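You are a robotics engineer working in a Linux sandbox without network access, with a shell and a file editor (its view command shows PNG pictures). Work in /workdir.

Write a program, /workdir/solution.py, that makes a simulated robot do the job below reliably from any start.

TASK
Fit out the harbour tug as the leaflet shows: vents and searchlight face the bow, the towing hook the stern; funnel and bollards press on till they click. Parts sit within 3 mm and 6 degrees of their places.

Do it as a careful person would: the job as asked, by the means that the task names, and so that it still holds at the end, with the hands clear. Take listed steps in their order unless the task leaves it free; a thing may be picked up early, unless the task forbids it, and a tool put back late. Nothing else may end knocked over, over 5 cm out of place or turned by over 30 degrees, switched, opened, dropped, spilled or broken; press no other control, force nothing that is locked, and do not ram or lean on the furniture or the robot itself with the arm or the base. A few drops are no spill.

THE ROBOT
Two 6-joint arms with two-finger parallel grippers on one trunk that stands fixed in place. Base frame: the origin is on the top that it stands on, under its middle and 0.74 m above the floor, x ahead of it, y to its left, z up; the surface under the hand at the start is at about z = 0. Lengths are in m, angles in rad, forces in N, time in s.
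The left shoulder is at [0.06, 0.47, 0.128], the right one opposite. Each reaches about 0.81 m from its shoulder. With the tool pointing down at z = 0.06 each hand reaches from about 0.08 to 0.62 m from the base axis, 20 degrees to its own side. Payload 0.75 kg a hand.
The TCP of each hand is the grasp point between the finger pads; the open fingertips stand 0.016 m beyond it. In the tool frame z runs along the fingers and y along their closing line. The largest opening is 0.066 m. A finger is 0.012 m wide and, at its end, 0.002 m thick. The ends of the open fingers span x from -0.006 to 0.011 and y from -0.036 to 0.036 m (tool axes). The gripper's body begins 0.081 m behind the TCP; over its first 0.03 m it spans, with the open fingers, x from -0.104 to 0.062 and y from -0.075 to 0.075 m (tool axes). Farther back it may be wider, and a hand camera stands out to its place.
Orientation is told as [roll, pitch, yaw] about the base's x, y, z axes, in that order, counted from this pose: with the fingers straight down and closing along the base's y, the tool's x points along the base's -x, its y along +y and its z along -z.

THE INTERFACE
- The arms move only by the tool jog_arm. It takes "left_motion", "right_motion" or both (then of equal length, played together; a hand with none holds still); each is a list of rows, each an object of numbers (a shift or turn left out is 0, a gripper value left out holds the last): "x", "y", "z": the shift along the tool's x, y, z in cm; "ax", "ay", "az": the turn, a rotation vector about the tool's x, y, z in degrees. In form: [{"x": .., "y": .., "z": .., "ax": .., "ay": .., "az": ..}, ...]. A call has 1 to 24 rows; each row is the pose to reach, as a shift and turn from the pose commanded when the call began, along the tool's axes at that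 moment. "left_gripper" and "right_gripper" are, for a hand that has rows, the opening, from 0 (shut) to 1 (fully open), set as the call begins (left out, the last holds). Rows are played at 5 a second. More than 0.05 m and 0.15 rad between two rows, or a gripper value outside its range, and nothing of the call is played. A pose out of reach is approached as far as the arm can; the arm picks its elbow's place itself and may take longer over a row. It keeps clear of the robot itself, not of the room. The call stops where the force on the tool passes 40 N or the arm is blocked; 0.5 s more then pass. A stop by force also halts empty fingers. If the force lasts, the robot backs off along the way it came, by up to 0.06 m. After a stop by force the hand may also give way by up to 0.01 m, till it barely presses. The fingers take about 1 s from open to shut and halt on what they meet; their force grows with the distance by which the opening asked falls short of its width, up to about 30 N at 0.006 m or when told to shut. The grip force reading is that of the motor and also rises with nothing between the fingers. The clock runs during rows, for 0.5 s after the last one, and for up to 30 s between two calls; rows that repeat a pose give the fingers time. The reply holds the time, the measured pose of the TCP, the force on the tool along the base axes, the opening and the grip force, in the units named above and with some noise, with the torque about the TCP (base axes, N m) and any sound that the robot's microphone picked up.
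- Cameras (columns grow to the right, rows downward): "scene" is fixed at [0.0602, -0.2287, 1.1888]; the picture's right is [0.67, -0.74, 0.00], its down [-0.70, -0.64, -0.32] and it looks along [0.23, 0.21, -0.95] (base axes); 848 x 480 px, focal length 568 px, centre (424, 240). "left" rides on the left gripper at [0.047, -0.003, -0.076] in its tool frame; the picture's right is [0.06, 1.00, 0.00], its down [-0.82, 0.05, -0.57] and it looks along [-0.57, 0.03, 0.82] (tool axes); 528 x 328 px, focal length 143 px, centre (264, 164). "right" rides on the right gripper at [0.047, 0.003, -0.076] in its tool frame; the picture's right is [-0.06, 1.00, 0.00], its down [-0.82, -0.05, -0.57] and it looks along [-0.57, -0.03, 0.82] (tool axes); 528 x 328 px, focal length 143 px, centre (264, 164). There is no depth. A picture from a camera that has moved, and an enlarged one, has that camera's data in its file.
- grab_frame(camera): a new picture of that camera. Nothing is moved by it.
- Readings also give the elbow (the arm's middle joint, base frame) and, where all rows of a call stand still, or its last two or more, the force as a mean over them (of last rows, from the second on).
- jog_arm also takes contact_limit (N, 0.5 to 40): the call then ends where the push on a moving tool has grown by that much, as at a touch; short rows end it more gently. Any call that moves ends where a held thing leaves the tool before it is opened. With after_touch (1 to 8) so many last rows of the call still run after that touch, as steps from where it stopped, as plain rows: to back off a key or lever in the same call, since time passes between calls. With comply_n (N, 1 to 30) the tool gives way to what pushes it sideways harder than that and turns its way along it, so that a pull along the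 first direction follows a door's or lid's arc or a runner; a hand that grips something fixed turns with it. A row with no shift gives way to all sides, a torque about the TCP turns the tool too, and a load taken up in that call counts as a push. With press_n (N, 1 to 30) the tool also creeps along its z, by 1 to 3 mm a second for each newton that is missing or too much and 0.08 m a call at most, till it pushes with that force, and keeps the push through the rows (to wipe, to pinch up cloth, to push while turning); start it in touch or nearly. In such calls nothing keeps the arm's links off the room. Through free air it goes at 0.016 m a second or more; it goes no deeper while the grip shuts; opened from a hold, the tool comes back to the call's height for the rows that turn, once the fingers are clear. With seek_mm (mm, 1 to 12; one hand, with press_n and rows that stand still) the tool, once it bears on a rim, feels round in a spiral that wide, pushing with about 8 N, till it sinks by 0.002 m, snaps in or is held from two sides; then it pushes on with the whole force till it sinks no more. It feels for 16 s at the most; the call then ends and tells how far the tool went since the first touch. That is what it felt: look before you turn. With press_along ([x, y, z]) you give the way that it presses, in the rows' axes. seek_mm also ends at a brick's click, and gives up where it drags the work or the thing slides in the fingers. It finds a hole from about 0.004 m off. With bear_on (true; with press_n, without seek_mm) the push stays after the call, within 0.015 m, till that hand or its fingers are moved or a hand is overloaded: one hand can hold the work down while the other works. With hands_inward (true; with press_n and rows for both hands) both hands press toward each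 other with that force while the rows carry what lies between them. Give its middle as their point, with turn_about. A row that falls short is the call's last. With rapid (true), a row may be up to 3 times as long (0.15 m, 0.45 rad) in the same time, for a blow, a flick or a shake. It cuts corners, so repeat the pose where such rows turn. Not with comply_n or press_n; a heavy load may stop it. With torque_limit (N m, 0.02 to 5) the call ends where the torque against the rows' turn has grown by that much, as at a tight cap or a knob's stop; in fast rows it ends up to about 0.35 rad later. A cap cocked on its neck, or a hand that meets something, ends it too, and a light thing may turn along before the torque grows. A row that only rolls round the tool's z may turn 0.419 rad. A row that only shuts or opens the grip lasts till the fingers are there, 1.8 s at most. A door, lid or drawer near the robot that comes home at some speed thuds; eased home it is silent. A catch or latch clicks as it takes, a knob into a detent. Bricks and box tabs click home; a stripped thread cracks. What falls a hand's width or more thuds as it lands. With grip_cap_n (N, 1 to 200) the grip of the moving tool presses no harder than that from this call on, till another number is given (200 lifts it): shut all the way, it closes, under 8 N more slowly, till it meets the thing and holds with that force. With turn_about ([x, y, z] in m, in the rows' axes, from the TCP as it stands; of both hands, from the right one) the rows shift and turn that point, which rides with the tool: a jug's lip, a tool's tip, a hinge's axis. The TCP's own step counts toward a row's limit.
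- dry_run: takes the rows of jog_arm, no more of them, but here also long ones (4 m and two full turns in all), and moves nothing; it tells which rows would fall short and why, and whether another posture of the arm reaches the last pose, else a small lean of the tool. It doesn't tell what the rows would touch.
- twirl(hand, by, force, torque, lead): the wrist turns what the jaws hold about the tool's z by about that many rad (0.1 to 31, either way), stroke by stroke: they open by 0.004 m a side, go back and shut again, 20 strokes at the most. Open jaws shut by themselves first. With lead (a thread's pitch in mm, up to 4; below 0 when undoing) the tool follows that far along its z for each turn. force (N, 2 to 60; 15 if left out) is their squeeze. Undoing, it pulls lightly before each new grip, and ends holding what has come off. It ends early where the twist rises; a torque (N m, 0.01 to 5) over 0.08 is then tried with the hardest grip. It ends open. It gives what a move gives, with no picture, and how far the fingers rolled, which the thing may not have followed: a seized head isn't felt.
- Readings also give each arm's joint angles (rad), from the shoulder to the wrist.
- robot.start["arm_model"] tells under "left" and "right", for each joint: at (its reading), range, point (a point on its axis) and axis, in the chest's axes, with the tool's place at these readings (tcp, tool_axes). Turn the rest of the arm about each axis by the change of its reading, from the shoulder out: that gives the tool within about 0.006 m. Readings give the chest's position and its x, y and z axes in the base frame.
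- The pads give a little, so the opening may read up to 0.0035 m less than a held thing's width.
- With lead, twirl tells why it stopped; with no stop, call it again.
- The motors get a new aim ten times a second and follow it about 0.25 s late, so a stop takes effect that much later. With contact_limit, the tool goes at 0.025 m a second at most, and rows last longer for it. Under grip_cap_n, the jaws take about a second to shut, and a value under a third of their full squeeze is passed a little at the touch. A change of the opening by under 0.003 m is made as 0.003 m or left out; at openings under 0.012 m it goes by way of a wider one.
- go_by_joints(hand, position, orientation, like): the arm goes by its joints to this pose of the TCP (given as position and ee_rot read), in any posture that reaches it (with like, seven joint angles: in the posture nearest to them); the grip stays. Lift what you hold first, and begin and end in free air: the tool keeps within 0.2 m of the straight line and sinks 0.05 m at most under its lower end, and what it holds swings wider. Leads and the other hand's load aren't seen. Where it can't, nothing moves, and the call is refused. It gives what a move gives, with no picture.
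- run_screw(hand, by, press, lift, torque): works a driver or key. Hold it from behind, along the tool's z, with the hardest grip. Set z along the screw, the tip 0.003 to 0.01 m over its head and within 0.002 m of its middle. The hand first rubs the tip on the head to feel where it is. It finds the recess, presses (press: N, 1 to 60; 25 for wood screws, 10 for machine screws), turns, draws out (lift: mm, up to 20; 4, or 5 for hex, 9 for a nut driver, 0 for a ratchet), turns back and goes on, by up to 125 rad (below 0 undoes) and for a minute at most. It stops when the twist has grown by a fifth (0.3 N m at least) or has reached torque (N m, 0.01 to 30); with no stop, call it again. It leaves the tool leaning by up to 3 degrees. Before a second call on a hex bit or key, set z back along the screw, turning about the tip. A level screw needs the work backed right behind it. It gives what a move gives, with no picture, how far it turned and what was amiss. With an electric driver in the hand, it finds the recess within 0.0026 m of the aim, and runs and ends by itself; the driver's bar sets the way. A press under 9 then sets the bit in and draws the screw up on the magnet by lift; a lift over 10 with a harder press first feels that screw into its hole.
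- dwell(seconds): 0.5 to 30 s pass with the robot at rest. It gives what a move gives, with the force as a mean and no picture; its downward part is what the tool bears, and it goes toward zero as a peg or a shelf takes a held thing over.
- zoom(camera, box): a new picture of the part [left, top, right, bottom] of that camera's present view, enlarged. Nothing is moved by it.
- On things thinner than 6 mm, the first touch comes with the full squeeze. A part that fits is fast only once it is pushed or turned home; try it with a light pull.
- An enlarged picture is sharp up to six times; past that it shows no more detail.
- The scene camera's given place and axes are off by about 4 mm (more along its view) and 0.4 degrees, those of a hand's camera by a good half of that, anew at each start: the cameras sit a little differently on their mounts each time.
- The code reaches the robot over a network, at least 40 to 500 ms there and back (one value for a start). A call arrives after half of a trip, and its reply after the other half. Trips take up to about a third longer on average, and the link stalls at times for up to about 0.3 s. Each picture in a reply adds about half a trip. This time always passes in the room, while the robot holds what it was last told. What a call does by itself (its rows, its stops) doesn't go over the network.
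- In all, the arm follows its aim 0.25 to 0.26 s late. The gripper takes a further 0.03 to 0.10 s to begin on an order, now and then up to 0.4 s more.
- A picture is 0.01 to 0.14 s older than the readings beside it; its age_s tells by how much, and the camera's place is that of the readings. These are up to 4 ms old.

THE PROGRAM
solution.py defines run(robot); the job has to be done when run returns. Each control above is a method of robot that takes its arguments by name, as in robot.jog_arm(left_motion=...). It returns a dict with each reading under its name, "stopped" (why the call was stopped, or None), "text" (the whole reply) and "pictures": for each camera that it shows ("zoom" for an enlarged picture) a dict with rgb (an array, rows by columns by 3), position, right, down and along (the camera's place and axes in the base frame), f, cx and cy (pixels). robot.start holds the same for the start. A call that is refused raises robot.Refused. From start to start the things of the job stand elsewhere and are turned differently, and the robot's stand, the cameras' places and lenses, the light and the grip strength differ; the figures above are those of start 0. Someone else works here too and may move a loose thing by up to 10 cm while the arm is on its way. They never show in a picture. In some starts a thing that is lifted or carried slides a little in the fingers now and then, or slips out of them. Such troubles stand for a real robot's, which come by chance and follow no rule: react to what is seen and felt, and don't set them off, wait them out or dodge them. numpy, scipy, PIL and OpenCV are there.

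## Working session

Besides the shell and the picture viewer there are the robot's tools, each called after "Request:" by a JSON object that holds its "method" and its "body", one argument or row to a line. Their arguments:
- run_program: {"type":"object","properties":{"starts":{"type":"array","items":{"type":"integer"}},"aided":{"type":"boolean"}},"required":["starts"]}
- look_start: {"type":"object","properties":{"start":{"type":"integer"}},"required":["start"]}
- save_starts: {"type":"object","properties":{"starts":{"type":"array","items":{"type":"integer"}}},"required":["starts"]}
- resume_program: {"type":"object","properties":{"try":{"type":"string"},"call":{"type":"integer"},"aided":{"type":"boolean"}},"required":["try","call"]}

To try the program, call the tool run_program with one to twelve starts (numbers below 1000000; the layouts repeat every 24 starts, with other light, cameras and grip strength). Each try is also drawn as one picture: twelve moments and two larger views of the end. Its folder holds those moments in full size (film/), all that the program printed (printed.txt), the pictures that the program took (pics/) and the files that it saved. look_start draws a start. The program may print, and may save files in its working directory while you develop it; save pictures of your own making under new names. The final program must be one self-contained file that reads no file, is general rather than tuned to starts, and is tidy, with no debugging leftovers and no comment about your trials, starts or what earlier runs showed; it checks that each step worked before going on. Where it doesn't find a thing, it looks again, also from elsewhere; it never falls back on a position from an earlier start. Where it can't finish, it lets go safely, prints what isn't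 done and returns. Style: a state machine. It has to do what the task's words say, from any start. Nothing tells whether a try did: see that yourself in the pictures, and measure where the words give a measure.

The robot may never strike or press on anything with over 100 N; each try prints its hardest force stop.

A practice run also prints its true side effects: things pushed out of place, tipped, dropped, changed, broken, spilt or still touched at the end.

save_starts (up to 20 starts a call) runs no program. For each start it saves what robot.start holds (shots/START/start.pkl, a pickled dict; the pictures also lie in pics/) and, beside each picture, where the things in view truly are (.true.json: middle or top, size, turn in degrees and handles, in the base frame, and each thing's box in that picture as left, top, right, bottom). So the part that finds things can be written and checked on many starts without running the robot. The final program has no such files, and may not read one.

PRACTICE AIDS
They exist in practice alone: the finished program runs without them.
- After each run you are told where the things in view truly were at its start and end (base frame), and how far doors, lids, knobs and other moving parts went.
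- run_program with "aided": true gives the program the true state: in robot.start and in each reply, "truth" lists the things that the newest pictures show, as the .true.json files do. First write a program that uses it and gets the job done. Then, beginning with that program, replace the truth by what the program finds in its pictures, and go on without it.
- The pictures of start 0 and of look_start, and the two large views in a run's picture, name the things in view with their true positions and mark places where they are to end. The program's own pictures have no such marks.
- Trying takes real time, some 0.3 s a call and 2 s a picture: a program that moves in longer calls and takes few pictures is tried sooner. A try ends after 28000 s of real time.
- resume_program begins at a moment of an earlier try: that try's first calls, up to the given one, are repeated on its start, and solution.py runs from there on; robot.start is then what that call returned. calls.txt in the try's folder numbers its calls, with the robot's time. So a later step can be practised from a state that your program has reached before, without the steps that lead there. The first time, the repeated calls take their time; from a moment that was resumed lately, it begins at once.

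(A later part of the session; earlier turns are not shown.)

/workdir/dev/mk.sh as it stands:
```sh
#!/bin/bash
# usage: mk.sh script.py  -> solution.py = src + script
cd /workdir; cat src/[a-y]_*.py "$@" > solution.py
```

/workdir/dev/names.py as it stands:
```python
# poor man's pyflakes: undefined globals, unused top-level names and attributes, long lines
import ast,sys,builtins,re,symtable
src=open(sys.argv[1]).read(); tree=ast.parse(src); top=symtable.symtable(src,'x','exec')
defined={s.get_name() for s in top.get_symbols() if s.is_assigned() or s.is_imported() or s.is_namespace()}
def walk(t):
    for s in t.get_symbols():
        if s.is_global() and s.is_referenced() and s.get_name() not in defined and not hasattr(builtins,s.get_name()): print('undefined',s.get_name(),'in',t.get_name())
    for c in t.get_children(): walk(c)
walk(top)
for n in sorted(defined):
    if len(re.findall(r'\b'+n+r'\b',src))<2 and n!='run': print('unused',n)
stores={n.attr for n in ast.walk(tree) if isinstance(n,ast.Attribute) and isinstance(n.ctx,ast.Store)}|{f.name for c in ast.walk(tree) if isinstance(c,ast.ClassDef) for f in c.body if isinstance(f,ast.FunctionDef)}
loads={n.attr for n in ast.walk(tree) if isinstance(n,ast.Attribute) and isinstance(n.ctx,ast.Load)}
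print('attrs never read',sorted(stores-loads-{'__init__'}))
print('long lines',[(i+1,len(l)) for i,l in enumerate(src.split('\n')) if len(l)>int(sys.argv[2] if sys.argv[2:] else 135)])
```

```bash
cd /workdir && dev/mk.sh && python3 dev/names.py solution.py; wc -l solution.py; cp solution.py /tmp/solution_062.py; rm -rf /tmp/src_062; cp -r src /tmp/src_062; python3 -c "import ast;ast.parse(open('solution.py').read())"; grep -n "open(\|imwrite\|pickle\|truth\|print(" solution.py; diff /tmp/solution_059.py solution.py
```

```text
attrs never read []
long lines []
3242 solution.py
3228:            print("Not fitted: " + ", ".join(undone))
3230:            print("In place, but not heard to click: " + ", ".join(unheard))
3232:            print("The tug is fitted out.")
763,764c763,766
< def pinch(axis, width, places, cost=0.0, depth=4.0, leeway=45):
<     """Places where the fingers can close along an axis, to within leeway degrees, reaching past each by depth."""
---
> def pinch(axis, width, places, cost=0.0, depth=4.0, leeway=45, rolls=False):
>     """Places where the fingers can close along an axis, to within leeway degrees, reaching past each by depth.
> 
>     A part rolls about its x between the pads where its sides are round."""
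766c768
<     return [(np.array(place, float), axis, width, cost, depth, leeway) for place in places]
---
>     return [(np.array(place, float), axis, depth, width * MM, cost, leeway * DEG, rolls) for place in places]
794,795c796,797
<         grasps, widths, costs, leeways = [], [], [], []
<         for place, axis, width, cost, depth, leeway in pinches:
---
>         grasps = []
>         for place, axis, depth, *_ in pinches:
800,803c802,803
<                 widths.append(np.full(48, width * MM))
<                 costs.append(np.full(48, cost))
<                 leeways.append(np.full(48, leeway * DEG))
<         self.grasps, self.widths, self.costs, self.leeways = map(np.concatenate, (grasps, widths, costs, leeways))
---
>         self.grasps = np.concatenate(grasps)
>         self.widths, self.costs, self.leeways, self.rolls = np.repeat(np.transpose([one[3:] for one in pinches]), 2 * 48, 1)
858c858
<     motor = Kind("drive motor", drive_motor(), 2, pinch(1, 21, [[x, 0, 17.4] for x in (0, -9, 9)], depth=3.5)
---
>     motor = Kind("drive motor", drive_motor(), 2, pinch(1, 21, [[x, 0, 17.4] for x in (0, -9, 9)], depth=3.5, rolls=True)
870,871c870,871
<     boat = Kind("lifeboat", lifeboat(), 2, pinch(1, 25.3, [[0, 0, 20.5]], depth=7.0) + pinch(0, 36, [[0, 0, 5.5]], 2.0)
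<                 + pinch(2, 26, [[0, 0, 13]], 3.0) + pinch(0, 56, [[0, 0, 22]], MAKESHIFT))
---
>     boat = Kind("lifeboat", lifeboat(), 2, pinch(1, 25.3, [[0, 0, 20.5]], depth=7.0, rolls=True)
>                 + pinch(0, 36, [[0, 0, 5.5]], 2.0) + pinch(2, 26, [[0, 0, 13]], 3.0) + pinch(0, 56, [[0, 0, 22]], MAKESHIFT))
879c879
<     lamp = Kind("searchlight", searchlight(), 1, pinch(1, 15, [[0, 0, 19]]) + pinch(0, 15.5, [[0, 0, 19]], 0.3)
---
>     lamp = Kind("searchlight", searchlight(), 1, pinch(1, 15, [[0, 0, 19]], rolls=True) + pinch(0, 15.5, [[0, 0, 19]], 0.3)
2237c2237
<         self.arm, self.width = take.arm, thing.kind.widths[family]
---
>         self.arm, self.width, self.rolls = take.arm, thing.kind.widths[family], thing.kind.rolls[family]
2617a2618,2624
> def allow_for_roll(arm, thing):
>     """Notes that the pads hardly turn round sides in line; tells whether that leaves the grip in doubt."""
>     roll = to_twist(inverse(arm.pose() @ thing.grip) @ thing.pose)[3]
>     thing.grip = PAD @ from_twist(np.r_[0, 0, 0, 0.7 * roll * thing.grip[:3, 0]]) @ inverse(PAD) @ thing.grip
>     return abs(roll) > 4 * DEG or thing.aboard()
> 
> 
2773c2780
<     best.seated = best.support > 0.5 and near and thing.votes.argmax() == 0
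---
>     best.seated = best.support > 0.5 and near and shift[2] < kind.entry / 3 and thing.votes.argmax() == 0
2993c3000,3001
<         thing, arm, take = self.thing, self.arm, self.move.take
---
>         """Grasps and lifts the part; one that may have rolled in the fingers is first to be set down in the open."""
>         thing, arm, move, take = self.thing, self.arm, self.move, self.move.take
2997c3005
<         if not grasp(take, thing, self.move.width):
---
>         if not grasp(take, thing, move.width):
3003a3012
>         rolled = move.rolls and allow_for_roll(arm, thing)
3006c3015
<         return self.carry
---
>         return self.put_aside if rolled and move.target.seated and self.tries < self.MOST_TRIES - 5 else self.carry
```

Request:
{"method": "run_program", "body": {
  "starts": [2100,2101,2102,2103,2104,2105,2106,2107,2108,2109,2110,2111]
}}

```text
start 2100: the program ran to its end; ended at 1207 s after 842 calls; force stops 0; side effects: none; picture: runs/062_start2100/film.png
truly, at the start (base frame, m): ballast weight middle [0.15, -0.06, 0.011], turned 86.0 degrees; drive motor middle [0.472, -0.003, 0.014], turned 143.0 degrees; battery pack middle [0.415, -0.286, 0.013], turned 146.0 degrees; radio receiver middle [0.263, -0.214, 0.011], turned 18.0 degrees; engine casing middle [0.356, 0.339, 0.023], turned -25.0 degrees; cowl vent middle [0.185, 0.289, 0.021], turned -29.0 degrees; cowl vent middle [0.224, -0.023, 0.021], turned 135.0 degrees; deckhouse middle [0.509, -0.144, 0.025], turned -26.0 degrees; wheelhouse middle [0.25, -0.297, 0.02], turned 176.0 degrees; wheelhouse roof middle [0.422, -0.423, 0.01], turned 172.0 degrees; tug searchlight middle [0.309, -0.249, 0.013], turned 8.0 degrees; mast middle [0.234, -0.096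, 0.065], turned -9.0 degrees; anchor winch middle [0.111, -0.237, 0.015], turned -59.0 degrees; towing post middle [0.193, 0.226, 0.014], turned -131.0 degrees; lifeboat middle [0.291, 0.185, 0.013], turned -28.0 degrees; funnel middle [0.507, 0.178, 0.016], turned -147.0 degrees
truly, at the end (base frame, m): ballast weight middle [0.37, -0.012, 0.075], turned -90.0 degrees; engine casing middle [0.369, 0.009, 0.087], turned -90.0 degrees; cowl vent middle [0.388, 0.032, 0.121], turned -90.0 degrees; cowl vent middle [0.352, 0.032, 0.121], turned -90.0 degrees; deckhouse middle [0.37, -0.093, 0.089], turned -90.0 degrees; wheelhouse middle [0.37, -0.109, 0.126], turned 90.0 degrees; wheelhouse roof middle [0.37, -0.11, 0.15], turned -90.0 degrees; tug searchlight middle [0.37, -0.11, 0.164], turned -90.0 degrees; mast middle [0.37, -0.16, 0.143], turned -90.0 degrees; anchor winch middle [0.37, -0.205, 0.093], turned -90.0 degrees; towing post middle [0.37, 0.074, 0.092], turned -90.0 degrees; lifeboat middle [0.37, 0.125, 0.091], turned 90.0 degrees; funnel middle [0.369, -0.011, 0.131], turned -164.0 degrees; deck bollard middle [0.333, 0.115, 0.089], turned 27.0 degrees; deck bollard middle [0.41, -0.172, 0.089], turned 127.0 degrees; deck bollard middle [0.407, 0.115, 0.089], turned 180.0 degrees
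The tug is fitted out.

start 2101: the program ran to its end; ended at 1718 s after 809 calls; force stops 1, the hardest at 41 N; side effects: none; picture: runs/062_start2101/film.png
truly, at the start (base frame, m): ballast weight middle [0.036, -0.264, 0.011], turned 150.0 degrees; drive motor middle [0.228, 0.075, 0.014], turned 138.0 degrees; battery pack middle [0.49, -0.204, 0.013], turned -177.0 degrees; radio receiver middle [0.273, -0.529, 0.011], turned 19.0 degrees; engine casing middle [0.125, 0.115, 0.023], turned 74.0 degrees; cowl vent middle [0.32, 0.263, 0.021], turned -172.0 degrees; cowl vent middle [0.171, -0.15, 0.021], turned 101.0 degrees; deckhouse middle [0.426, -0.503, 0.025], turned 112.0 degrees; wheelhouse middle [0.049, -0.166, 0.02], turned 93.0 degrees; wheelhouse roof middle [0.522, -0.285, 0.01], turned -169.0 degrees; tug searchlight middle [0.191, -0.215, 0.013], turned 15.0 degrees; mast middle [0.534, -0.407, 0.065], turned -162.0 degrees; anchor winch middle [0.178, -0.387, 0.015], turned -17.0 degrees; towing post middle [0.518, 0.095, 0.014], turned -146.0 degrees; lifeboat middle [0.478, 0.041, 0.013], turned -5.0 degrees; funnel middle [0.288, 0.008, 0.016], turned -101.0 degrees
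truly, at the end (base frame, m): engine casing middle [0.369, -0.092, 0.087], turned -90.0 degrees; cowl vent middle [0.32, 0.263, 0.021], turned -172.0 degrees; cowl vent middle [0.171, -0.15, 0.021], turned 101.0 degrees; deckhouse middle [0.371, -0.192, 0.089], turned -90.0 degrees; wheelhouse middle [0.049, -0.166, 0.02], turned 93.0 degrees; wheelhouse roof middle [0.522, -0.285, 0.01], turned -169.0 degrees; tug searchlight middle [0.191, -0.215, 0.013], turned 15.0 degrees; mast middle [0.534, -0.407, 0.065], turned -162.0 degrees; anchor winch middle [0.178, -0.387, 0.015], turned -17.0 degrees; towing post middle [0.518, 0.095, 0.014], turned -146.0 degrees; lifeboat middle [0.444, 0.261, 0.013], turned 0.0 degrees; funnel middle [0.288, 0.008, 0.016], turned -101.0 degrees; deck bollard middle [0.333, 0.015, 0.089], turned -179.0 degrees; deck bollard middle [0.407, 0.015, 0.089], turned -160.0 degrees; deck bollard middle [0.424, -0.023, 0.008], turned -10.0 degrees; deck bollard middle [0.33, -0.272, 0.089], turned -12.0 degrees
Not fitted: bollard, anchor winch, lifeboat, towing post, cowl vent, cowl vent, funnel, wheelhouse, wheelhouse roof, searchlight, mast

start 2102: the program ran to its end; ended at 1162 s after 798 calls; force stops 0; side effects: none; picture: runs/062_start2102/film.png
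truly, at the start (base frame, m): ballast weight middle [0.245, 0.342, 0.011], turned 33.0 degrees; drive motor middle [0.247, 0.157, 0.014], turned 3.0 degrees; battery pack middle [0.296, -0.201, 0.013], turned 86.0 degrees; radio receiver middle [0.15, -0.05, 0.011], turned 81.0 degrees; engine casing middle [0.121, 0.302, 0.023], turned 97.0 degrees; cowl vent middle [0.441, 0.233, 0.021], turned 131.0 degrees; cowl vent middle [0.15, 0.183, 0.021], turned 39.0 degrees; deckhouse middle [0.273, -0.337, 0.025], turned 89.0 degrees; wheelhouse middle [0.26, 0.057, 0.02], turned -132.0 degrees; wheelhouse roof middle [0.64, -0.237, 0.01], turned -129.0 degrees; tug searchlight middle [0.086, -0.081, 0.013], turned -22.0 degrees; mast middle [0.472, -0.3, 0.065], turned -97.0 degrees; anchor winch middle [0.0, -0.207, 0.015], turned -63.0 degrees; towing post middle [0.314, 0.249, 0.014], turned 126.0 degrees; lifeboat middle [0.484, 0.125, 0.013], turned 97.0 degrees; funnel middle [0.476, -0.121, 0.016], turned -165.0 degrees
truly, at the end (base frame, m): ballast weight middle [0.37, -0.012, 0.075], turned 90.0 degrees; engine casing middle [0.37, 0.008, 0.087], turned -90.0 degrees; cowl vent middle [0.388, 0.031, 0.121], turned -91.0 degrees; cowl vent middle [0.352, 0.032, 0.121], turned -90.0 degrees; deckhouse middle [0.37, -0.093, 0.089], turned -90.0 degrees; wheelhouse middle [0.37, -0.108, 0.126], turned -89.0 degrees; wheelhouse roof middle [0.37, -0.108, 0.15], turned -89.0 degrees; tug searchlight middle [0.37, -0.108, 0.164], turned -89.0 degrees; mast middle [0.37, -0.16, 0.143], turned -90.0 degrees; anchor winch middle [0.37, -0.205, 0.093], turned 90.0 degrees; towing post middle [0.37, 0.074, 0.092], turned -89.0 degrees; lifeboat middle [0.37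, 0.125, 0.091], turned -90.0 degrees; funnel middle [0.37, -0.012, 0.131], turned -160.0 degrees; deck bollard middle [0.41, -0.172, 0.089], turned -166.0 degrees; deck bollard middle [0.33, -0.172, 0.089], turned -54.0 degrees; deck bollard middle [0.407, 0.115, 0.089], turned -176.0 degrees
The tug is fitted out.

start 2103: the program ran to its end; ended at 1011 s after 774 calls; force stops 0; side effects: none; picture: runs/062_start2103/film.png
truly, at the start (base frame, m): ballast weight middle [0.246, 0.3, 0.011], turned -18.0 degrees; drive motor middle [0.048, 0.079, 0.014], turned 48.0 degrees; battery pack middle [0.253, 0.201, 0.013], turned 167.0 degrees; radio receiver middle [0.255, -0.31, 0.011], turned 92.0 degrees; engine casing middle [0.451, 0.073, 0.023], turned 102.0 degrees; cowl vent middle [0.18, 0.286, 0.021], turned 90.0 degrees; deckhouse middle [0.325, -0.278, 0.025], turned 82.0 degrees; wheelhouse middle [0.045, -0.247, 0.02], turned 7.0 degrees; wheelhouse roof middle [0.2, -0.214, 0.01], turned -113.0 degrees; tug searchlight middle [0.13, -0.215, 0.013], turned 177.0 degrees; mast middle [0.17, -0.315, 0.065], turned -129.0 degrees; anchor winch middle [0.379, -0.377, 0.015], turned -104.0 degrees; towing post middle [0.167, 0.245, 0.014], turned 111.0 degrees; lifeboat middle [0.443, 0.261, 0.013], turned -177.0 degrees; funnel middle [0.165, 0.045, 0.016], turned 63.0 degrees; deck bollard middle [0.02, -0.186, 0.008], turned 115.0 degrees
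truly, at the end (base frame, m): ballast weight middle [0.32, 0.038, 0.075], turned 90.0 degrees; drive motor middle [0.32, 0.08, 0.078], turned 90.0 degrees; battery pack middle [0.32, -0.022, 0.077], turned 90.0 degrees; radio receiver middle [0.32, -0.063, 0.075], turned -90.0 degrees; engine casing middle [0.32, 0.059, 0.087], turned -90.0 degrees; cowl vent middle [0.338, 0.082, 0.121], turned -90.0 degrees; cowl vent middle [0.302, 0.082, 0.121], turned -90.0 degrees; deckhouse middle [0.32, -0.042, 0.089], turned -90.0 degrees; wheelhouse middle [0.32, -0.058, 0.126], turned -90.0 degrees; wheelhouse roof middle [0.32, -0.058, 0.15], turned -90.0 degrees; tug searchlight middle [0.32, -0.059, 0.164], turned -90.0 degrees; mast middle [0.32, -0.11, 0.143], turned -90.0 degrees; anchor winch middle [0.32, -0.155, 0.093], turned 90.0 degrees; towing post middle [0.32, 0.124, 0.092], turned -90.0 degrees; lifeboat middle [0.32, 0.175, 0.091], turned 90.0 degrees; funnel middle [0.32, 0.039, 0.131], turned -160.0 degrees
The tug is fitted out.

start 2104: the program ran to its end; ended at 1449 s after 949 calls; force stops 0; side effects: none; picture: runs/062_start2104/film.png
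truly, at the start (base frame, m): ballast weight middle [0.213, -0.066, 0.011], turned 11.0 degrees; drive motor middle [0.07, 0.15, 0.014], turned -20.0 degrees; battery pack middle [0.208, -0.202, 0.013], turned -18.0 degrees; radio receiver middle [0.208, 0.003, 0.011], turned 96.0 degrees; engine casing middle [0.335, 0.217, 0.023], turned -76.0 degrees; cowl vent middle [0.139, -0.132, 0.021], turned 123.0 degrees; cowl vent middle [0.459, 0.073, 0.021], turned -116.0 degrees; deckhouse middle [0.064, -0.225, 0.025], turned 154.0 degrees; wheelhouse middle [0.167, -0.287, 0.02], turned 126.0 degrees; wheelhouse roof middle [0.452, -0.144, 0.01], turned 15.0 degrees; tug searchlight middle [0.361, -0.392, 0.013], turned 49.0 degrees; mast middle [0.383, -0.328, 0.065], turned 67.0 degrees; anchor winch middle [0.093, -0.076, 0.015], turned -15.0 degrees; towing post middle [0.082, 0.031, 0.014], turned 9.0 degrees; lifeboat middle [0.204, 0.154, 0.013], turned -170.0 degrees; funnel middle [0.426, -0.054, 0.016], turned 117.0 degrees
truly, at the end (base frame, m): drive motor middle [0.32, 0.03, 0.078], turned 90.0 degrees; engine casing middle [0.32, 0.008, 0.087], turned -90.0 degrees; cowl vent middle [0.302, 0.032, 0.121], turned -90.0 degrees; cowl vent middle [0.337, 0.032, 0.121], turned -91.0 degrees; deckhouse middle [0.319, -0.093, 0.089], turned -90.0 degrees; wheelhouse middle [0.319, -0.108, 0.126], turned 90.0 degrees; wheelhouse roof middle [0.319, -0.108, 0.15], turned 90.0 degrees; tug searchlight middle [0.319, -0.108, 0.164], turned -91.0 degrees; mast middle [0.32, -0.16, 0.143], turned -90.0 degrees; anchor winch middle [0.32, -0.205, 0.093], turned 90.0 degrees; towing post middle [0.32, 0.074, 0.092], turned -90.0 degrees; lifeboat middle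 [0.32, 0.125, 0.091], turned 90.0 degrees; funnel middle [0.32, -0.012, 0.131], turned -176.0 degrees; deck bollard middle [0.357, 0.115, 0.089], turned -174.0 degrees; deck bollard middle [0.283, 0.115, 0.089], turned 149.0 degrees; deck bollard middle [0.28, -0.172, 0.089], turned -39.0 degrees
The tug is fitted out.

start 2105: the program ran to its end; ended at 1023 s after 787 calls; force stops 0; side effects: none; picture: runs/062_start2105/film.png
truly, at the start (base frame, m): ballast weight middle [0.194, -0.03, 0.011], turned -23.0 degrees; drive motor middle [0.1, 0.251, 0.014], turned -112.0 degrees; battery pack middle [0.451, -0.162, 0.013], turned -31.0 degrees; radio receiver middle [0.472, 0.028, 0.011], turned 78.0 degrees; engine casing middle [0.355, 0.265, 0.023], turned -74.0 degrees; cowl vent middle [0.408, 0.4, 0.021], turned 107.0 degrees; cowl vent middle [0.27, 0.264, 0.021], turned 155.0 degrees; deckhouse middle [0.462, -0.353, 0.025], turned -30.0 degrees; wheelhouse middle [0.158, -0.227, 0.02], turned 121.0 degrees; wheelhouse roof middle [0.141, -0.334, 0.01], turned 29.0 degrees; tug searchlight middle [0.448, -0.113, 0.013], turned 72.0 degrees; mast middle [0.249, -0.225, 0.065], turned 8.0 degrees; anchor winch middle [0.131, -0.132, 0.015], turned 171.0 degrees; towing post middle [0.477, -0.037, 0.014], turned 166.0 degrees; lifeboat middle [0.135, 0.336, 0.013], turned -154.0 degrees; funnel middle [0.438, 0.148, 0.016], turned -103.0 degrees
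truly, at the end (base frame, m): ballast weight middle [0.32, 0.037, 0.075], turned 90.0 degrees; drive motor middle [0.32, 0.08, 0.078], turned -90.0 degrees; engine casing middle [0.321, 0.058, 0.087], turned -90.0 degrees; cowl vent middle [0.303, 0.081, 0.121], turned -90.0 degrees; cowl vent middle [0.338, 0.081, 0.121], turned -90.0 degrees; deckhouse middle [0.32, -0.043, 0.089], turned -90.0 degrees; wheelhouse middle [0.32, -0.06, 0.126], turned -90.0 degrees; wheelhouse roof middle [0.32, -0.06, 0.15], turned -90.0 degrees; tug searchlight middle [0.32, -0.06, 0.164], turned -90.0 degrees; mast middle [0.32, -0.11, 0.143], turned -91.0 degrees; anchor winch middle [0.32, -0.155, 0.093], turned 90.0 degrees; towing post middle [0.32, 0.124, 0.092], turned -90.0 degrees; lifeboat middle [0.32, 0.175, 0.091], turned -90.0 degrees; funnel middle [0.321, 0.038, 0.131], turned 47.0 degrees; deck bollard middle [0.28, -0.122, 0.089], turned -24.0 degrees; deck bollard middle [0.36, -0.122, 0.089], turned -176.0 degrees
The tug is fitted out.

start 2106: the program ran to its end; ended at 1162 s after 972 calls; force stops 0; side effects: none; picture: runs/062_start2106/film.png
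truly, at the start (base frame, m): ballast weight middle [0.14, 0.196, 0.011], turned -38.0 degrees; drive motor middle [0.256, 0.298, 0.014], turned -126.0 degrees; battery pack middle [0.51, 0.081, 0.013], turned -62.0 degrees; radio receiver middle [0.258, -0.041, 0.011], turned 31.0 degrees; engine casing middle [0.355, 0.314, 0.023], turned -21.0 degrees; cowl vent middle [0.258, 0.021, 0.021], turned 70.0 degrees; cowl vent middle [0.241, 0.438, 0.021], turned 165.0 degrees; deckhouse middle [0.16, -0.121, 0.025], turned -15.0 degrees; wheelhouse middle [0.261, 0.146, 0.02], turned -179.0 degrees; wheelhouse roof middle [0.252, -0.268, 0.01], turned 75.0 degrees; tug searchlight middle [0.221, 0.012, 0.013], turned -75.0 degrees; mast middle [0.113, -0.202, 0.065], turned 23.0 degrees; anchor winch middle [0.28, -0.137, 0.015], turned 121.0 degrees; towing post middle [0.198, 0.35, 0.014], turned -72.0 degrees; lifeboat middle [0.057, 0.333, 0.013], turned 156.0 degrees; funnel middle [0.5, 0.31, 0.016], turned 128.0 degrees
truly, at the end (base frame, m): ballast weight middle [0.37, 0.088, 0.075], turned 90.0 degrees; drive motor middle [0.37, 0.13, 0.078], turned -90.0 degrees; battery pack middle [0.37, 0.028, 0.077], turned -90.0 degrees; engine casing middle [0.369, 0.109, 0.087], turned -90.0 degrees; cowl vent middle [0.352, 0.132, 0.121], turned -90.0 degrees; cowl vent middle [0.388, 0.132, 0.121], turned -90.0 degrees; deckhouse middle [0.37, 0.007, 0.089], turned -90.0 degrees; wheelhouse middle [0.37, -0.009, 0.126], turned 89.0 degrees; wheelhouse roof middle [0.37, -0.009, 0.15], turned 89.0 degrees; tug searchlight middle [0.37, -0.009, 0.164], turned -91.0 degrees; mast middle [0.37, -0.06, 0.144], turned 90.0 degrees; anchor winch middle [0.37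, -0.105, 0.093], turned 90.0 degrees; towing post middle [0.37, 0.174, 0.092], turned -90.0 degrees; lifeboat middle [0.37, 0.225, 0.091], turned -90.0 degrees; funnel middle [0.369, 0.089, 0.131], turned 112.0 degrees; deck bollard middle [0.407, 0.215, 0.089], turned -109.0 degrees
The tug is fitted out.

start 2107: the program ran to its end; ended at 1276 s after 990 calls; force stops 0; side effects: none; picture: runs/062_start2107/film.png
truly, at the start (base frame, m): ballast weight middle [0.391, 0.193, 0.011], turned 6.0 degrees; drive motor middle [0.158, -0.062, 0.014], turned 167.0 degrees; battery pack middle [0.196, -0.191, 0.013], turned 5.0 degrees; radio receiver middle [0.118, -0.139, 0.011], turned 135.0 degrees; engine casing middle [0.23, 0.36, 0.023], turned -165.0 degrees; cowl vent middle [0.225, 0.229, 0.021], turned -43.0 degrees; cowl vent middle [0.442, 0.264, 0.021], turned 156.0 degrees; deckhouse middle [0.36, -0.476, 0.025], turned 96.0 degrees; wheelhouse middle [0.277, -0.473, 0.02], turned 18.0 degrees; wheelhouse roof middle [0.256, -0.066, 0.01], turned 132.0 degrees; tug searchlight middle [0.209, 0.026, 0.013], turned -115.0 degrees; mast middle [0.255, -0.359, 0.065], turned -122.0 degrees; anchor winch middle [0.201, -0.287, 0.015], turned -88.0 degrees; towing post middle [0.186, 0.122, 0.014], turned -62.0 degrees; lifeboat middle [0.492, -0.009, 0.013], turned 20.0 degrees; funnel middle [0.372, 0.306, 0.016], turned 57.0 degrees
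truly, at the end (base frame, m): ballast weight middle [0.37, -0.012, 0.075], turned 90.0 degrees; engine casing middle [0.37, 0.008, 0.087], turned -90.0 degrees; cowl vent middle [0.352, 0.032, 0.121], turned -90.0 degrees; cowl vent middle [0.388, 0.031, 0.121], turned -89.0 degrees; deckhouse middle [0.37, -0.092, 0.089], turned -90.0 degrees; wheelhouse middle [0.37, -0.108, 0.126], turned -90.0 degrees; wheelhouse roof middle [0.37, -0.108, 0.15], turned -90.0 degrees; tug searchlight middle [0.369, -0.109, 0.164], turned -90.0 degrees; mast middle [0.37, -0.16, 0.143], turned -90.0 degrees; anchor winch middle [0.37, -0.205, 0.093], turned -90.0 degrees; towing post middle [0.37, 0.074, 0.092], turned -90.0 degrees; lifeboat middle [0.37, 0.125, 0.091], turned 90.0 degrees; funnel middle [0.37, -0.012, 0.131], turned 104.0 degrees; deck bollard middle [0.33, -0.172, 0.089], turned -16.0 degrees; deck bollard middle [0.407, 0.115, 0.089], turned 171.0 degrees; deck bollard middle [0.333, 0.115, 0.089], turned 49.0 degrees
The tug is fitted out.

start 2108: the program ran to its end; ended at 969 s after 788 calls; force stops 0; side effects: none; picture: runs/062_start2108/film.png
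truly, at the start (base frame, m): ballast weight middle [0.216, -0.062, 0.011], turned -172.0 degrees; drive motor middle [0.512, 0.156, 0.014], turned 160.0 degrees; battery pack middle [0.301, -0.152, 0.013], turned -3.0 degrees; radio receiver middle [0.256, 0.123, 0.011], turned 127.0 degrees; engine casing middle [0.388, 0.439, 0.023], turned 82.0 degrees; cowl vent middle [0.332, 0.264, 0.021], turned -149.0 degrees; cowl vent middle [0.085, 0.008, 0.021], turned -108.0 degrees; deckhouse middle [0.542, -0.308, 0.025], turned -46.0 degrees; wheelhouse middle [0.197, -0.334, 0.02], turned -142.0 degrees; wheelhouse roof middle [0.26, 0.029, 0.01], turned 105.0 degrees; tug searchlight middle [0.518, -0.197, 0.013], turned 23.0 degrees; mast middle [0.413, -0.33, 0.065], turned -73.0 degrees; anchor winch middle [0.03, -0.125, 0.015], turned -81.0 degrees; towing post middle [0.235, 0.441, 0.014], turned 10.0 degrees; lifeboat middle [0.557, 0.279, 0.013], turned -133.0 degrees; funnel middle [0.267, 0.225, 0.016], turned 8.0 degrees
truly, at the end (base frame, m): battery pack middle [0.37, 0.028, 0.077], turned 91.0 degrees; radio receiver middle [0.37, -0.013, 0.075], turned 90.0 degrees; engine casing middle [0.37, 0.108, 0.087], turned -90.0 degrees; cowl vent middle [0.388, 0.131, 0.121], turned -90.0 degrees; cowl vent middle [0.353, 0.132, 0.121], turned -90.0 degrees; deckhouse middle [0.37, 0.008, 0.089], turned -90.0 degrees; wheelhouse middle [0.37, -0.008, 0.126], turned 90.0 degrees; wheelhouse roof middle [0.371, -0.008, 0.15], turned 90.0 degrees; tug searchlight middle [0.371, -0.009, 0.164], turned -91.0 degrees; mast middle [0.37, -0.06, 0.143], turned -90.0 degrees; anchor winch middle [0.37, -0.105, 0.093], turned -90.0 degrees; towing post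 middle [0.37, 0.174, 0.092], turned -90.0 degrees; lifeboat middle [0.37, 0.225, 0.091], turned 90.0 degrees; funnel middle [0.37, 0.088, 0.131], turned 161.0 degrees; deck bollard middle [0.41, -0.072, 0.089], turned 139.0 degrees; deck bollard middle [0.407, 0.215, 0.089], turned 176.0 degrees
The tug is fitted out.

start 2109: the program ran to its end; ended at 1243 s after 807 calls; force stops 0; side effects: none; picture: runs/062_start2109/film.png
truly, at the start (base frame, m): ballast weight middle [0.181, 0.107, 0.011], turned 39.0 degrees; drive motor middle [0.466, 0.267, 0.014], turned 175.0 degrees; battery pack middle [0.506, -0.098, 0.013], turned -120.0 degrees; radio receiver middle [0.227, -0.015, 0.011], turned 16.0 degrees; engine casing middle [0.332, 0.342, 0.023], turned -40.0 degrees; cowl vent middle [0.055, 0.23, 0.021], turned -136.0 degrees; cowl vent middle [0.223, 0.354, 0.021], turned -167.0 degrees; deckhouse middle [0.058, -0.254, 0.025], turned -179.0 degrees; wheelhouse middle [0.271, -0.125, 0.02], turned -80.0 degrees; wheelhouse roof middle [0.538, -0.252, 0.01], turned -162.0 degrees; tug searchlight middle [0.269, -0.26, 0.013], turned -74.0 degrees; mast middle [0.527, 0.078, 0.065], turned -34.0 degrees; anchor winch middle [0.36, -0.29, 0.015], turned 27.0 degrees; towing post middle [0.131, 0.191, 0.014], turned -139.0 degrees; lifeboat middle [0.558, 0.382, 0.013], turned 33.0 degrees; funnel middle [0.275, 0.1, 0.016], turned -94.0 degrees
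truly, at the end (base frame, m): engine casing middle [0.369, 0.109, 0.087], turned -90.0 degrees; cowl vent middle [0.387, 0.132, 0.121], turned -90.0 degrees; cowl vent middle [0.351, 0.132, 0.121], turned -90.0 degrees; deckhouse middle [0.37, 0.007, 0.089], turned -90.0 degrees; wheelhouse middle [0.37, -0.01, 0.126], turned -90.0 degrees; wheelhouse roof middle [0.369, -0.01, 0.15], turned -90.0 degrees; tug searchlight middle [0.369, -0.01, 0.164], turned -90.0 degrees; mast middle [0.37, -0.06, 0.143], turned -90.0 degrees; anchor winch middle [0.37, -0.105, 0.093], turned 91.0 degrees; towing post middle [0.37, 0.174, 0.092], turned -90.0 degrees; lifeboat middle [0.37, 0.225, 0.091], turned 90.0 degrees; funnel middle [0.369, 0.089, 0.131], turned 73.0 degrees; deck bollard middle [0.333, 0.215, 0.089], turned 29.0 degrees; deck bollard middle [0.41, -0.072, 0.089], turned -108.0 degrees; deck bollard middle [0.407, 0.215, 0.089], turned 5.0 degrees; deck bollard middle [0.33, -0.072, 0.089], turned 18.0 degrees
The tug is fitted out.

start 2110: the program ran to its end; ended at 1565 s after 861 calls; force stops 0; side effects: none; picture: runs/062_start2110/film.png
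truly, at the start (base frame, m): ballast weight middle [0.342, 0.27, 0.011], turned 122.0 degrees; drive motor middle [0.273, -0.01, 0.014], turned 177.0 degrees; battery pack middle [0.091, -0.245, 0.013], turned 52.0 degrees; radio receiver middle [0.205, -0.154, 0.011], turned 60.0 degrees; engine casing middle [0.349, 0.41, 0.023], turned 98.0 degrees; cowl vent middle [0.282, 0.287, 0.021], turned 173.0 degrees; cowl vent middle [0.293, 0.107, 0.021], turned -68.0 degrees; deckhouse middle [0.594, -0.337, 0.025], turned 15.0 degrees; wheelhouse middle [0.189, -0.094, 0.02], turned 83.0 degrees; wheelhouse roof middle [0.353, -0.314, 0.01], turned 84.0 degrees; tug searchlight middle [0.05, -0.303, 0.013], turned -167.0 degrees; mast middle [0.467, -0.171, 0.065], turned -13.0 degrees; anchor winch middle [0.332, -0.245, 0.015], turned -122.0 degrees; towing post middle [0.204, 0.154, 0.014], turned -82.0 degrees; lifeboat middle [0.472, 0.3, 0.013], turned 79.0 degrees; funnel middle [0.475, 0.155, 0.016], turned 67.0 degrees
truly, at the end (base frame, m): engine casing middle [0.37, 0.059, 0.087], turned -90.0 degrees; cowl vent middle [0.387, 0.082, 0.121], turned -90.0 degrees; cowl vent middle [0.352, 0.082, 0.121], turned -90.0 degrees; deckhouse middle [0.37, -0.043, 0.089], turned -90.0 degrees; wheelhouse middle [0.37, -0.059, 0.126], turned -90.0 degrees; wheelhouse roof middle [0.37, -0.059, 0.15], turned 90.0 degrees; tug searchlight middle [0.37, -0.059, 0.164], turned -90.0 degrees; mast middle [0.37, -0.11, 0.143], turned 91.0 degrees; anchor winch middle [0.37, -0.155, 0.093], turned -90.0 degrees; towing post middle [0.37, 0.124, 0.092], turned -90.0 degrees; lifeboat middle [0.37, 0.175, 0.091], turned 90.0 degrees; funnel middle [0.37, 0.039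, 0.131], turned -129.0 degrees; deck bollard middle [0.41, -0.122, 0.089], turned 117.0 degrees; deck bollard middle [0.407, 0.165, 0.089], turned 144.0 degrees; deck bollard middle [0.333, 0.165, 0.089], turned 26.0 degrees; deck bollard middle [0.33, -0.122, 0.089], turned -5.0 degrees
The tug is fitted out.

start 2111: the program ran to its end; ended at 1280 s after 936 calls; force stops 0; side effects: none; picture: runs/062_start2111/film.png
truly, at the start (base frame, m): ballast weight middle [0.396, 0.364, 0.011], turned 72.0 degrees; drive motor middle [0.203, 0.385, 0.014], turned 116.0 degrees; battery pack middle [0.368, -0.314, 0.013], turned 116.0 degrees; radio receiver middle [0.236, 0.139, 0.011], turned 42.0 degrees; engine casing middle [0.308, 0.493, 0.023], turned -174.0 degrees; cowl vent middle [0.147, 0.195, 0.021], turned 139.0 degrees; cowl vent middle [0.28, 0.095, 0.021], turned -63.0 degrees; deckhouse middle [0.563, -0.254, 0.025], turned -176.0 degrees; wheelhouse middle [0.169, -0.131, 0.02], turned -32.0 degrees; wheelhouse roof middle [0.491, -0.01, 0.01], turned 97.0 degrees; tug searchlight middle [0.229, -0.14, 0.013], turned 63.0 degrees; mast middle [0.472, -0.157, 0.065], turned -146.0 degrees; anchor winch middle [0.333, -0.261, 0.015], turned -121.0 degrees; towing post middle [0.463, 0.091, 0.014], turned -119.0 degrees; lifeboat middle [0.457, 0.166, 0.013], turned -74.0 degrees; funnel middle [0.164, 0.104, 0.016], turned 1.0 degrees
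truly, at the end (base frame, m): ballast weight middle [0.37, 0.138, 0.075], turned -91.0 degrees; drive motor middle [0.37, 0.18, 0.078], turned 90.0 degrees; battery pack middle [0.37, 0.078, 0.077], turned 90.0 degrees; radio receiver middle [0.37, 0.037, 0.075], turned -90.0 degrees; engine casing middle [0.37, 0.158, 0.087], turned -90.0 degrees; cowl vent middle [0.388, 0.181, 0.121], turned -90.0 degrees; cowl vent middle [0.352, 0.181, 0.121], turned -90.0 degrees; deckhouse middle [0.37, 0.058, 0.089], turned -90.0 degrees; wheelhouse middle [0.37, 0.042, 0.126], turned 91.0 degrees; wheelhouse roof middle [0.371, 0.042, 0.15], turned 91.0 degrees; tug searchlight middle [0.371, 0.041, 0.164], turned -89.0 degrees; mast middle [0.37, -0.01, 0.143], turned -90.0 degrees; anchor winch middle [0.37, -0.055, 0.093], turned -90.0 degrees; towing post middle [0.37, 0.224, 0.092], turned -90.0 degrees; lifeboat middle [0.37, 0.275, 0.091], turned -90.0 degrees; funnel middle [0.37, 0.138, 0.131], turned -167.0 degrees
The tug is fitted out.
```

View /workdir/runs/062_start2101/film.png

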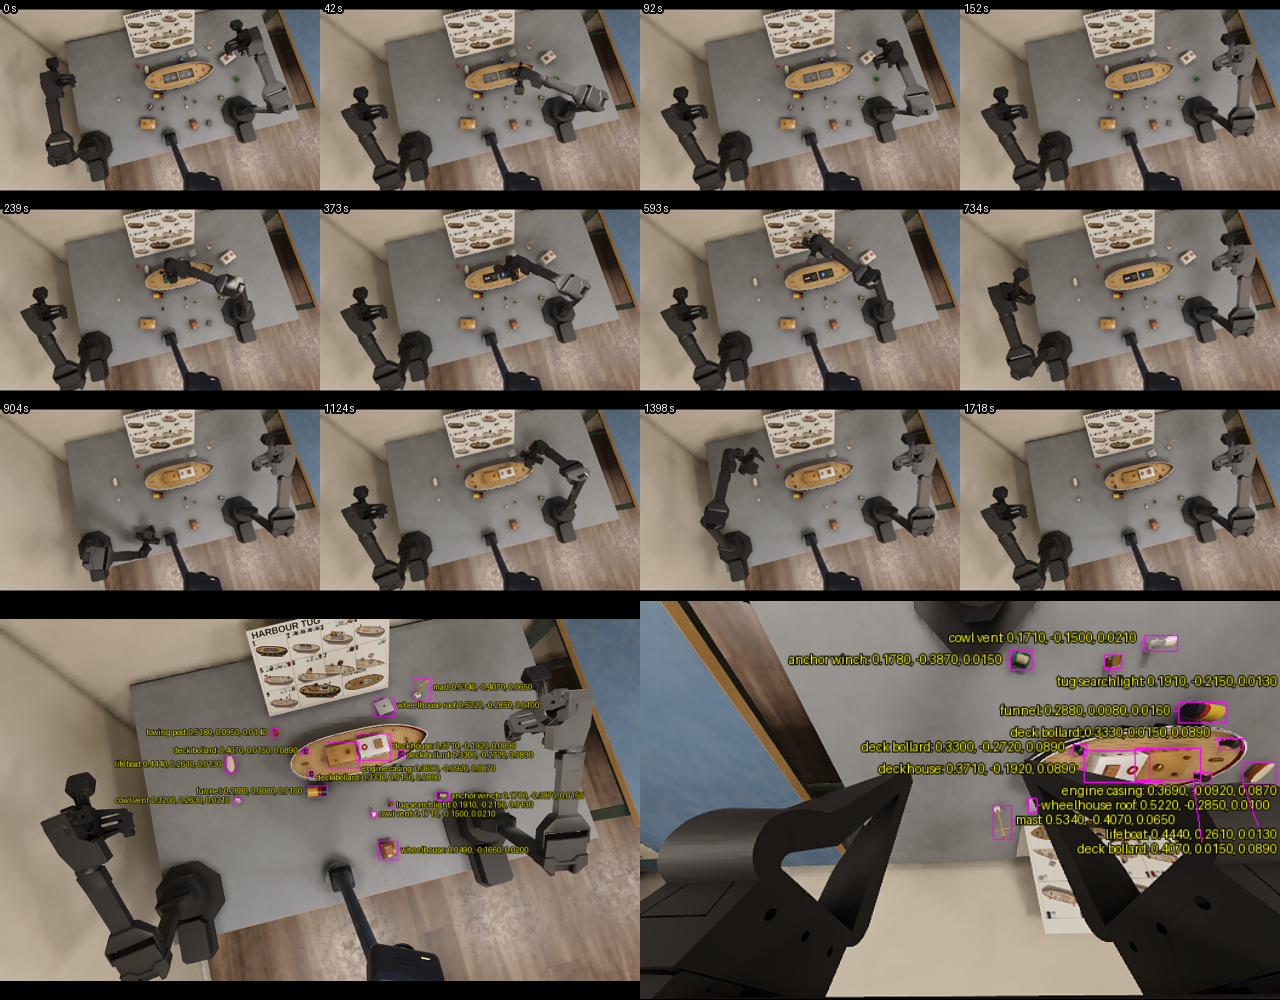

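```bash
cd /workdir; grep -c dwell runs/062_*/calls.txt; ls runs/062_start2101; grep -n "dwell" runs/062_start2101/calls.txt; head -5 runs/062_start2101/calls.txt; cat dev/byc.py; cat dev/slips.py
```

```text
runs/062_start2100/calls.txt:0
runs/062_start2101/calls.txt:0
runs/062_start2102/calls.txt:0
runs/062_start2103/calls.txt:0
runs/062_start2104/calls.txt:1
runs/062_start2105/calls.txt:0
runs/062_start2106/calls.txt:0
runs/062_start2107/calls.txt:1
runs/062_start2108/calls.txt:0
runs/062_start2109/calls.txt:0
runs/062_start2110/calls.txt:0
runs/062_start2111/calls.txt:1
calls.txt
film
film.png
pics
printed.txt
solution.py
1 1.2 s go_by_joints
2 2.5 s go_by_joints
3 4.6 s jog_arm
4 6.4 s jog_arm
5 6.9 s grab_frame
"""byc.py RUN_startK call0 call1 : sheet of the pictures between two calls -> t1.png"""
import glob, cv2, numpy as np, os, sys
d='runs/'+sys.argv[1]; a,b=map(int,sys.argv[2:4]); W=int(os.environ.get('W',340)); C=int(os.environ.get('C',5))
calls=[l.split() for l in open(d+'/calls.txt')]
pics=[(int(w[0]),w[1]) for w in calls if w[3] in('zoom','grab_frame')]
files=sorted(glob.glob(d+'/pics/*.png'),key=lambda f:int(os.path.basename(f).split('_')[0]))[3:]
ims=[]
for (k,t),f in zip(pics,files):
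    if a<=k<=b:
        im=cv2.resize(cv2.imread(f),(W,int(W*328/528))); cv2.putText(im,f'c{k} {t}s {os.path.basename(f)[:-4]}',(3,14),0,.5,(0,255,255),1); ims.append(im)
while len(ims)%C: ims.append(ims[0]*0)
cv2.imwrite(os.environ.get('O','t1.png'),np.vstack([np.hstack(ims[i:i+C]) for i in range(0,len(ims),C)])); print(len(ims))
import glob, cv2, numpy as np, os, sys
rows=[]
for d in sorted(glob.glob(f'runs/{sys.argv[1]}_start*')):
    calls=[l.split() for l in open(d+'/calls.txt')]
    pics=[int(w[0]) for w in calls if w[-1] in('zoom','grab_frame')]
    files=sorted(glob.glob(d+'/pics/*.png'),key=lambda f:int(os.path.basename(f).split('_')[0]))[3:]
    assert len(files)==len(pics)
    F=dict(zip(pics,files))
    for w in calls:
        if w[-1]=='dwell':
            n=int(w[0]); row=[]
            for k in [p for p in pics if p<n][-1:]+[p for p in pics if p>n][:4]:
                im=cv2.resize(cv2.imread(F[k]),(340,212))
                cv2.putText(im,f'{d[-4:]} {k} '+('before' if k<n else 'after'),(3,14),0,.5,(0,255,255),1); row.append(im)
            rows.append(np.hstack(row))
cv2.imwrite('t_slips.png',np.vstack(rows)); print(len(rows))
```

Request:
{"method": "save_starts", "body": {
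  "starts": [2101]
}}

```text
shots/2101: start.pkl, pics/000_scene.true.json, pics/000_right.true.json, pics/000_left.true.json
```

```bash
cd /workdir && awk '{print $1,$2,$4}' runs/062_start2101/calls.txt | awk 'NR>1{d=$2-p; if(d>12) print $0, d} {p=$2}'; wc -l src/*.py
```

```text
256 401.9 jog_arm 12.8
291 500.3 jog_arm 33.5
415 734.0 jog_arm 13.8
   117 src/a_geom.py
   194 src/b_shape.py
   213 src/c_view.py
   219 src/d_things.py
   147 src/d_with_kit.py
   244 src/e_arm.py
   127 src/f_rig.py
   333 src/g_site.py
    77 src/h_moves.py
   370 src/i_find.py
   501 src/j_plan.py
   256 src/k_hand.py
   444 src/l_job.py
  3242 total
```

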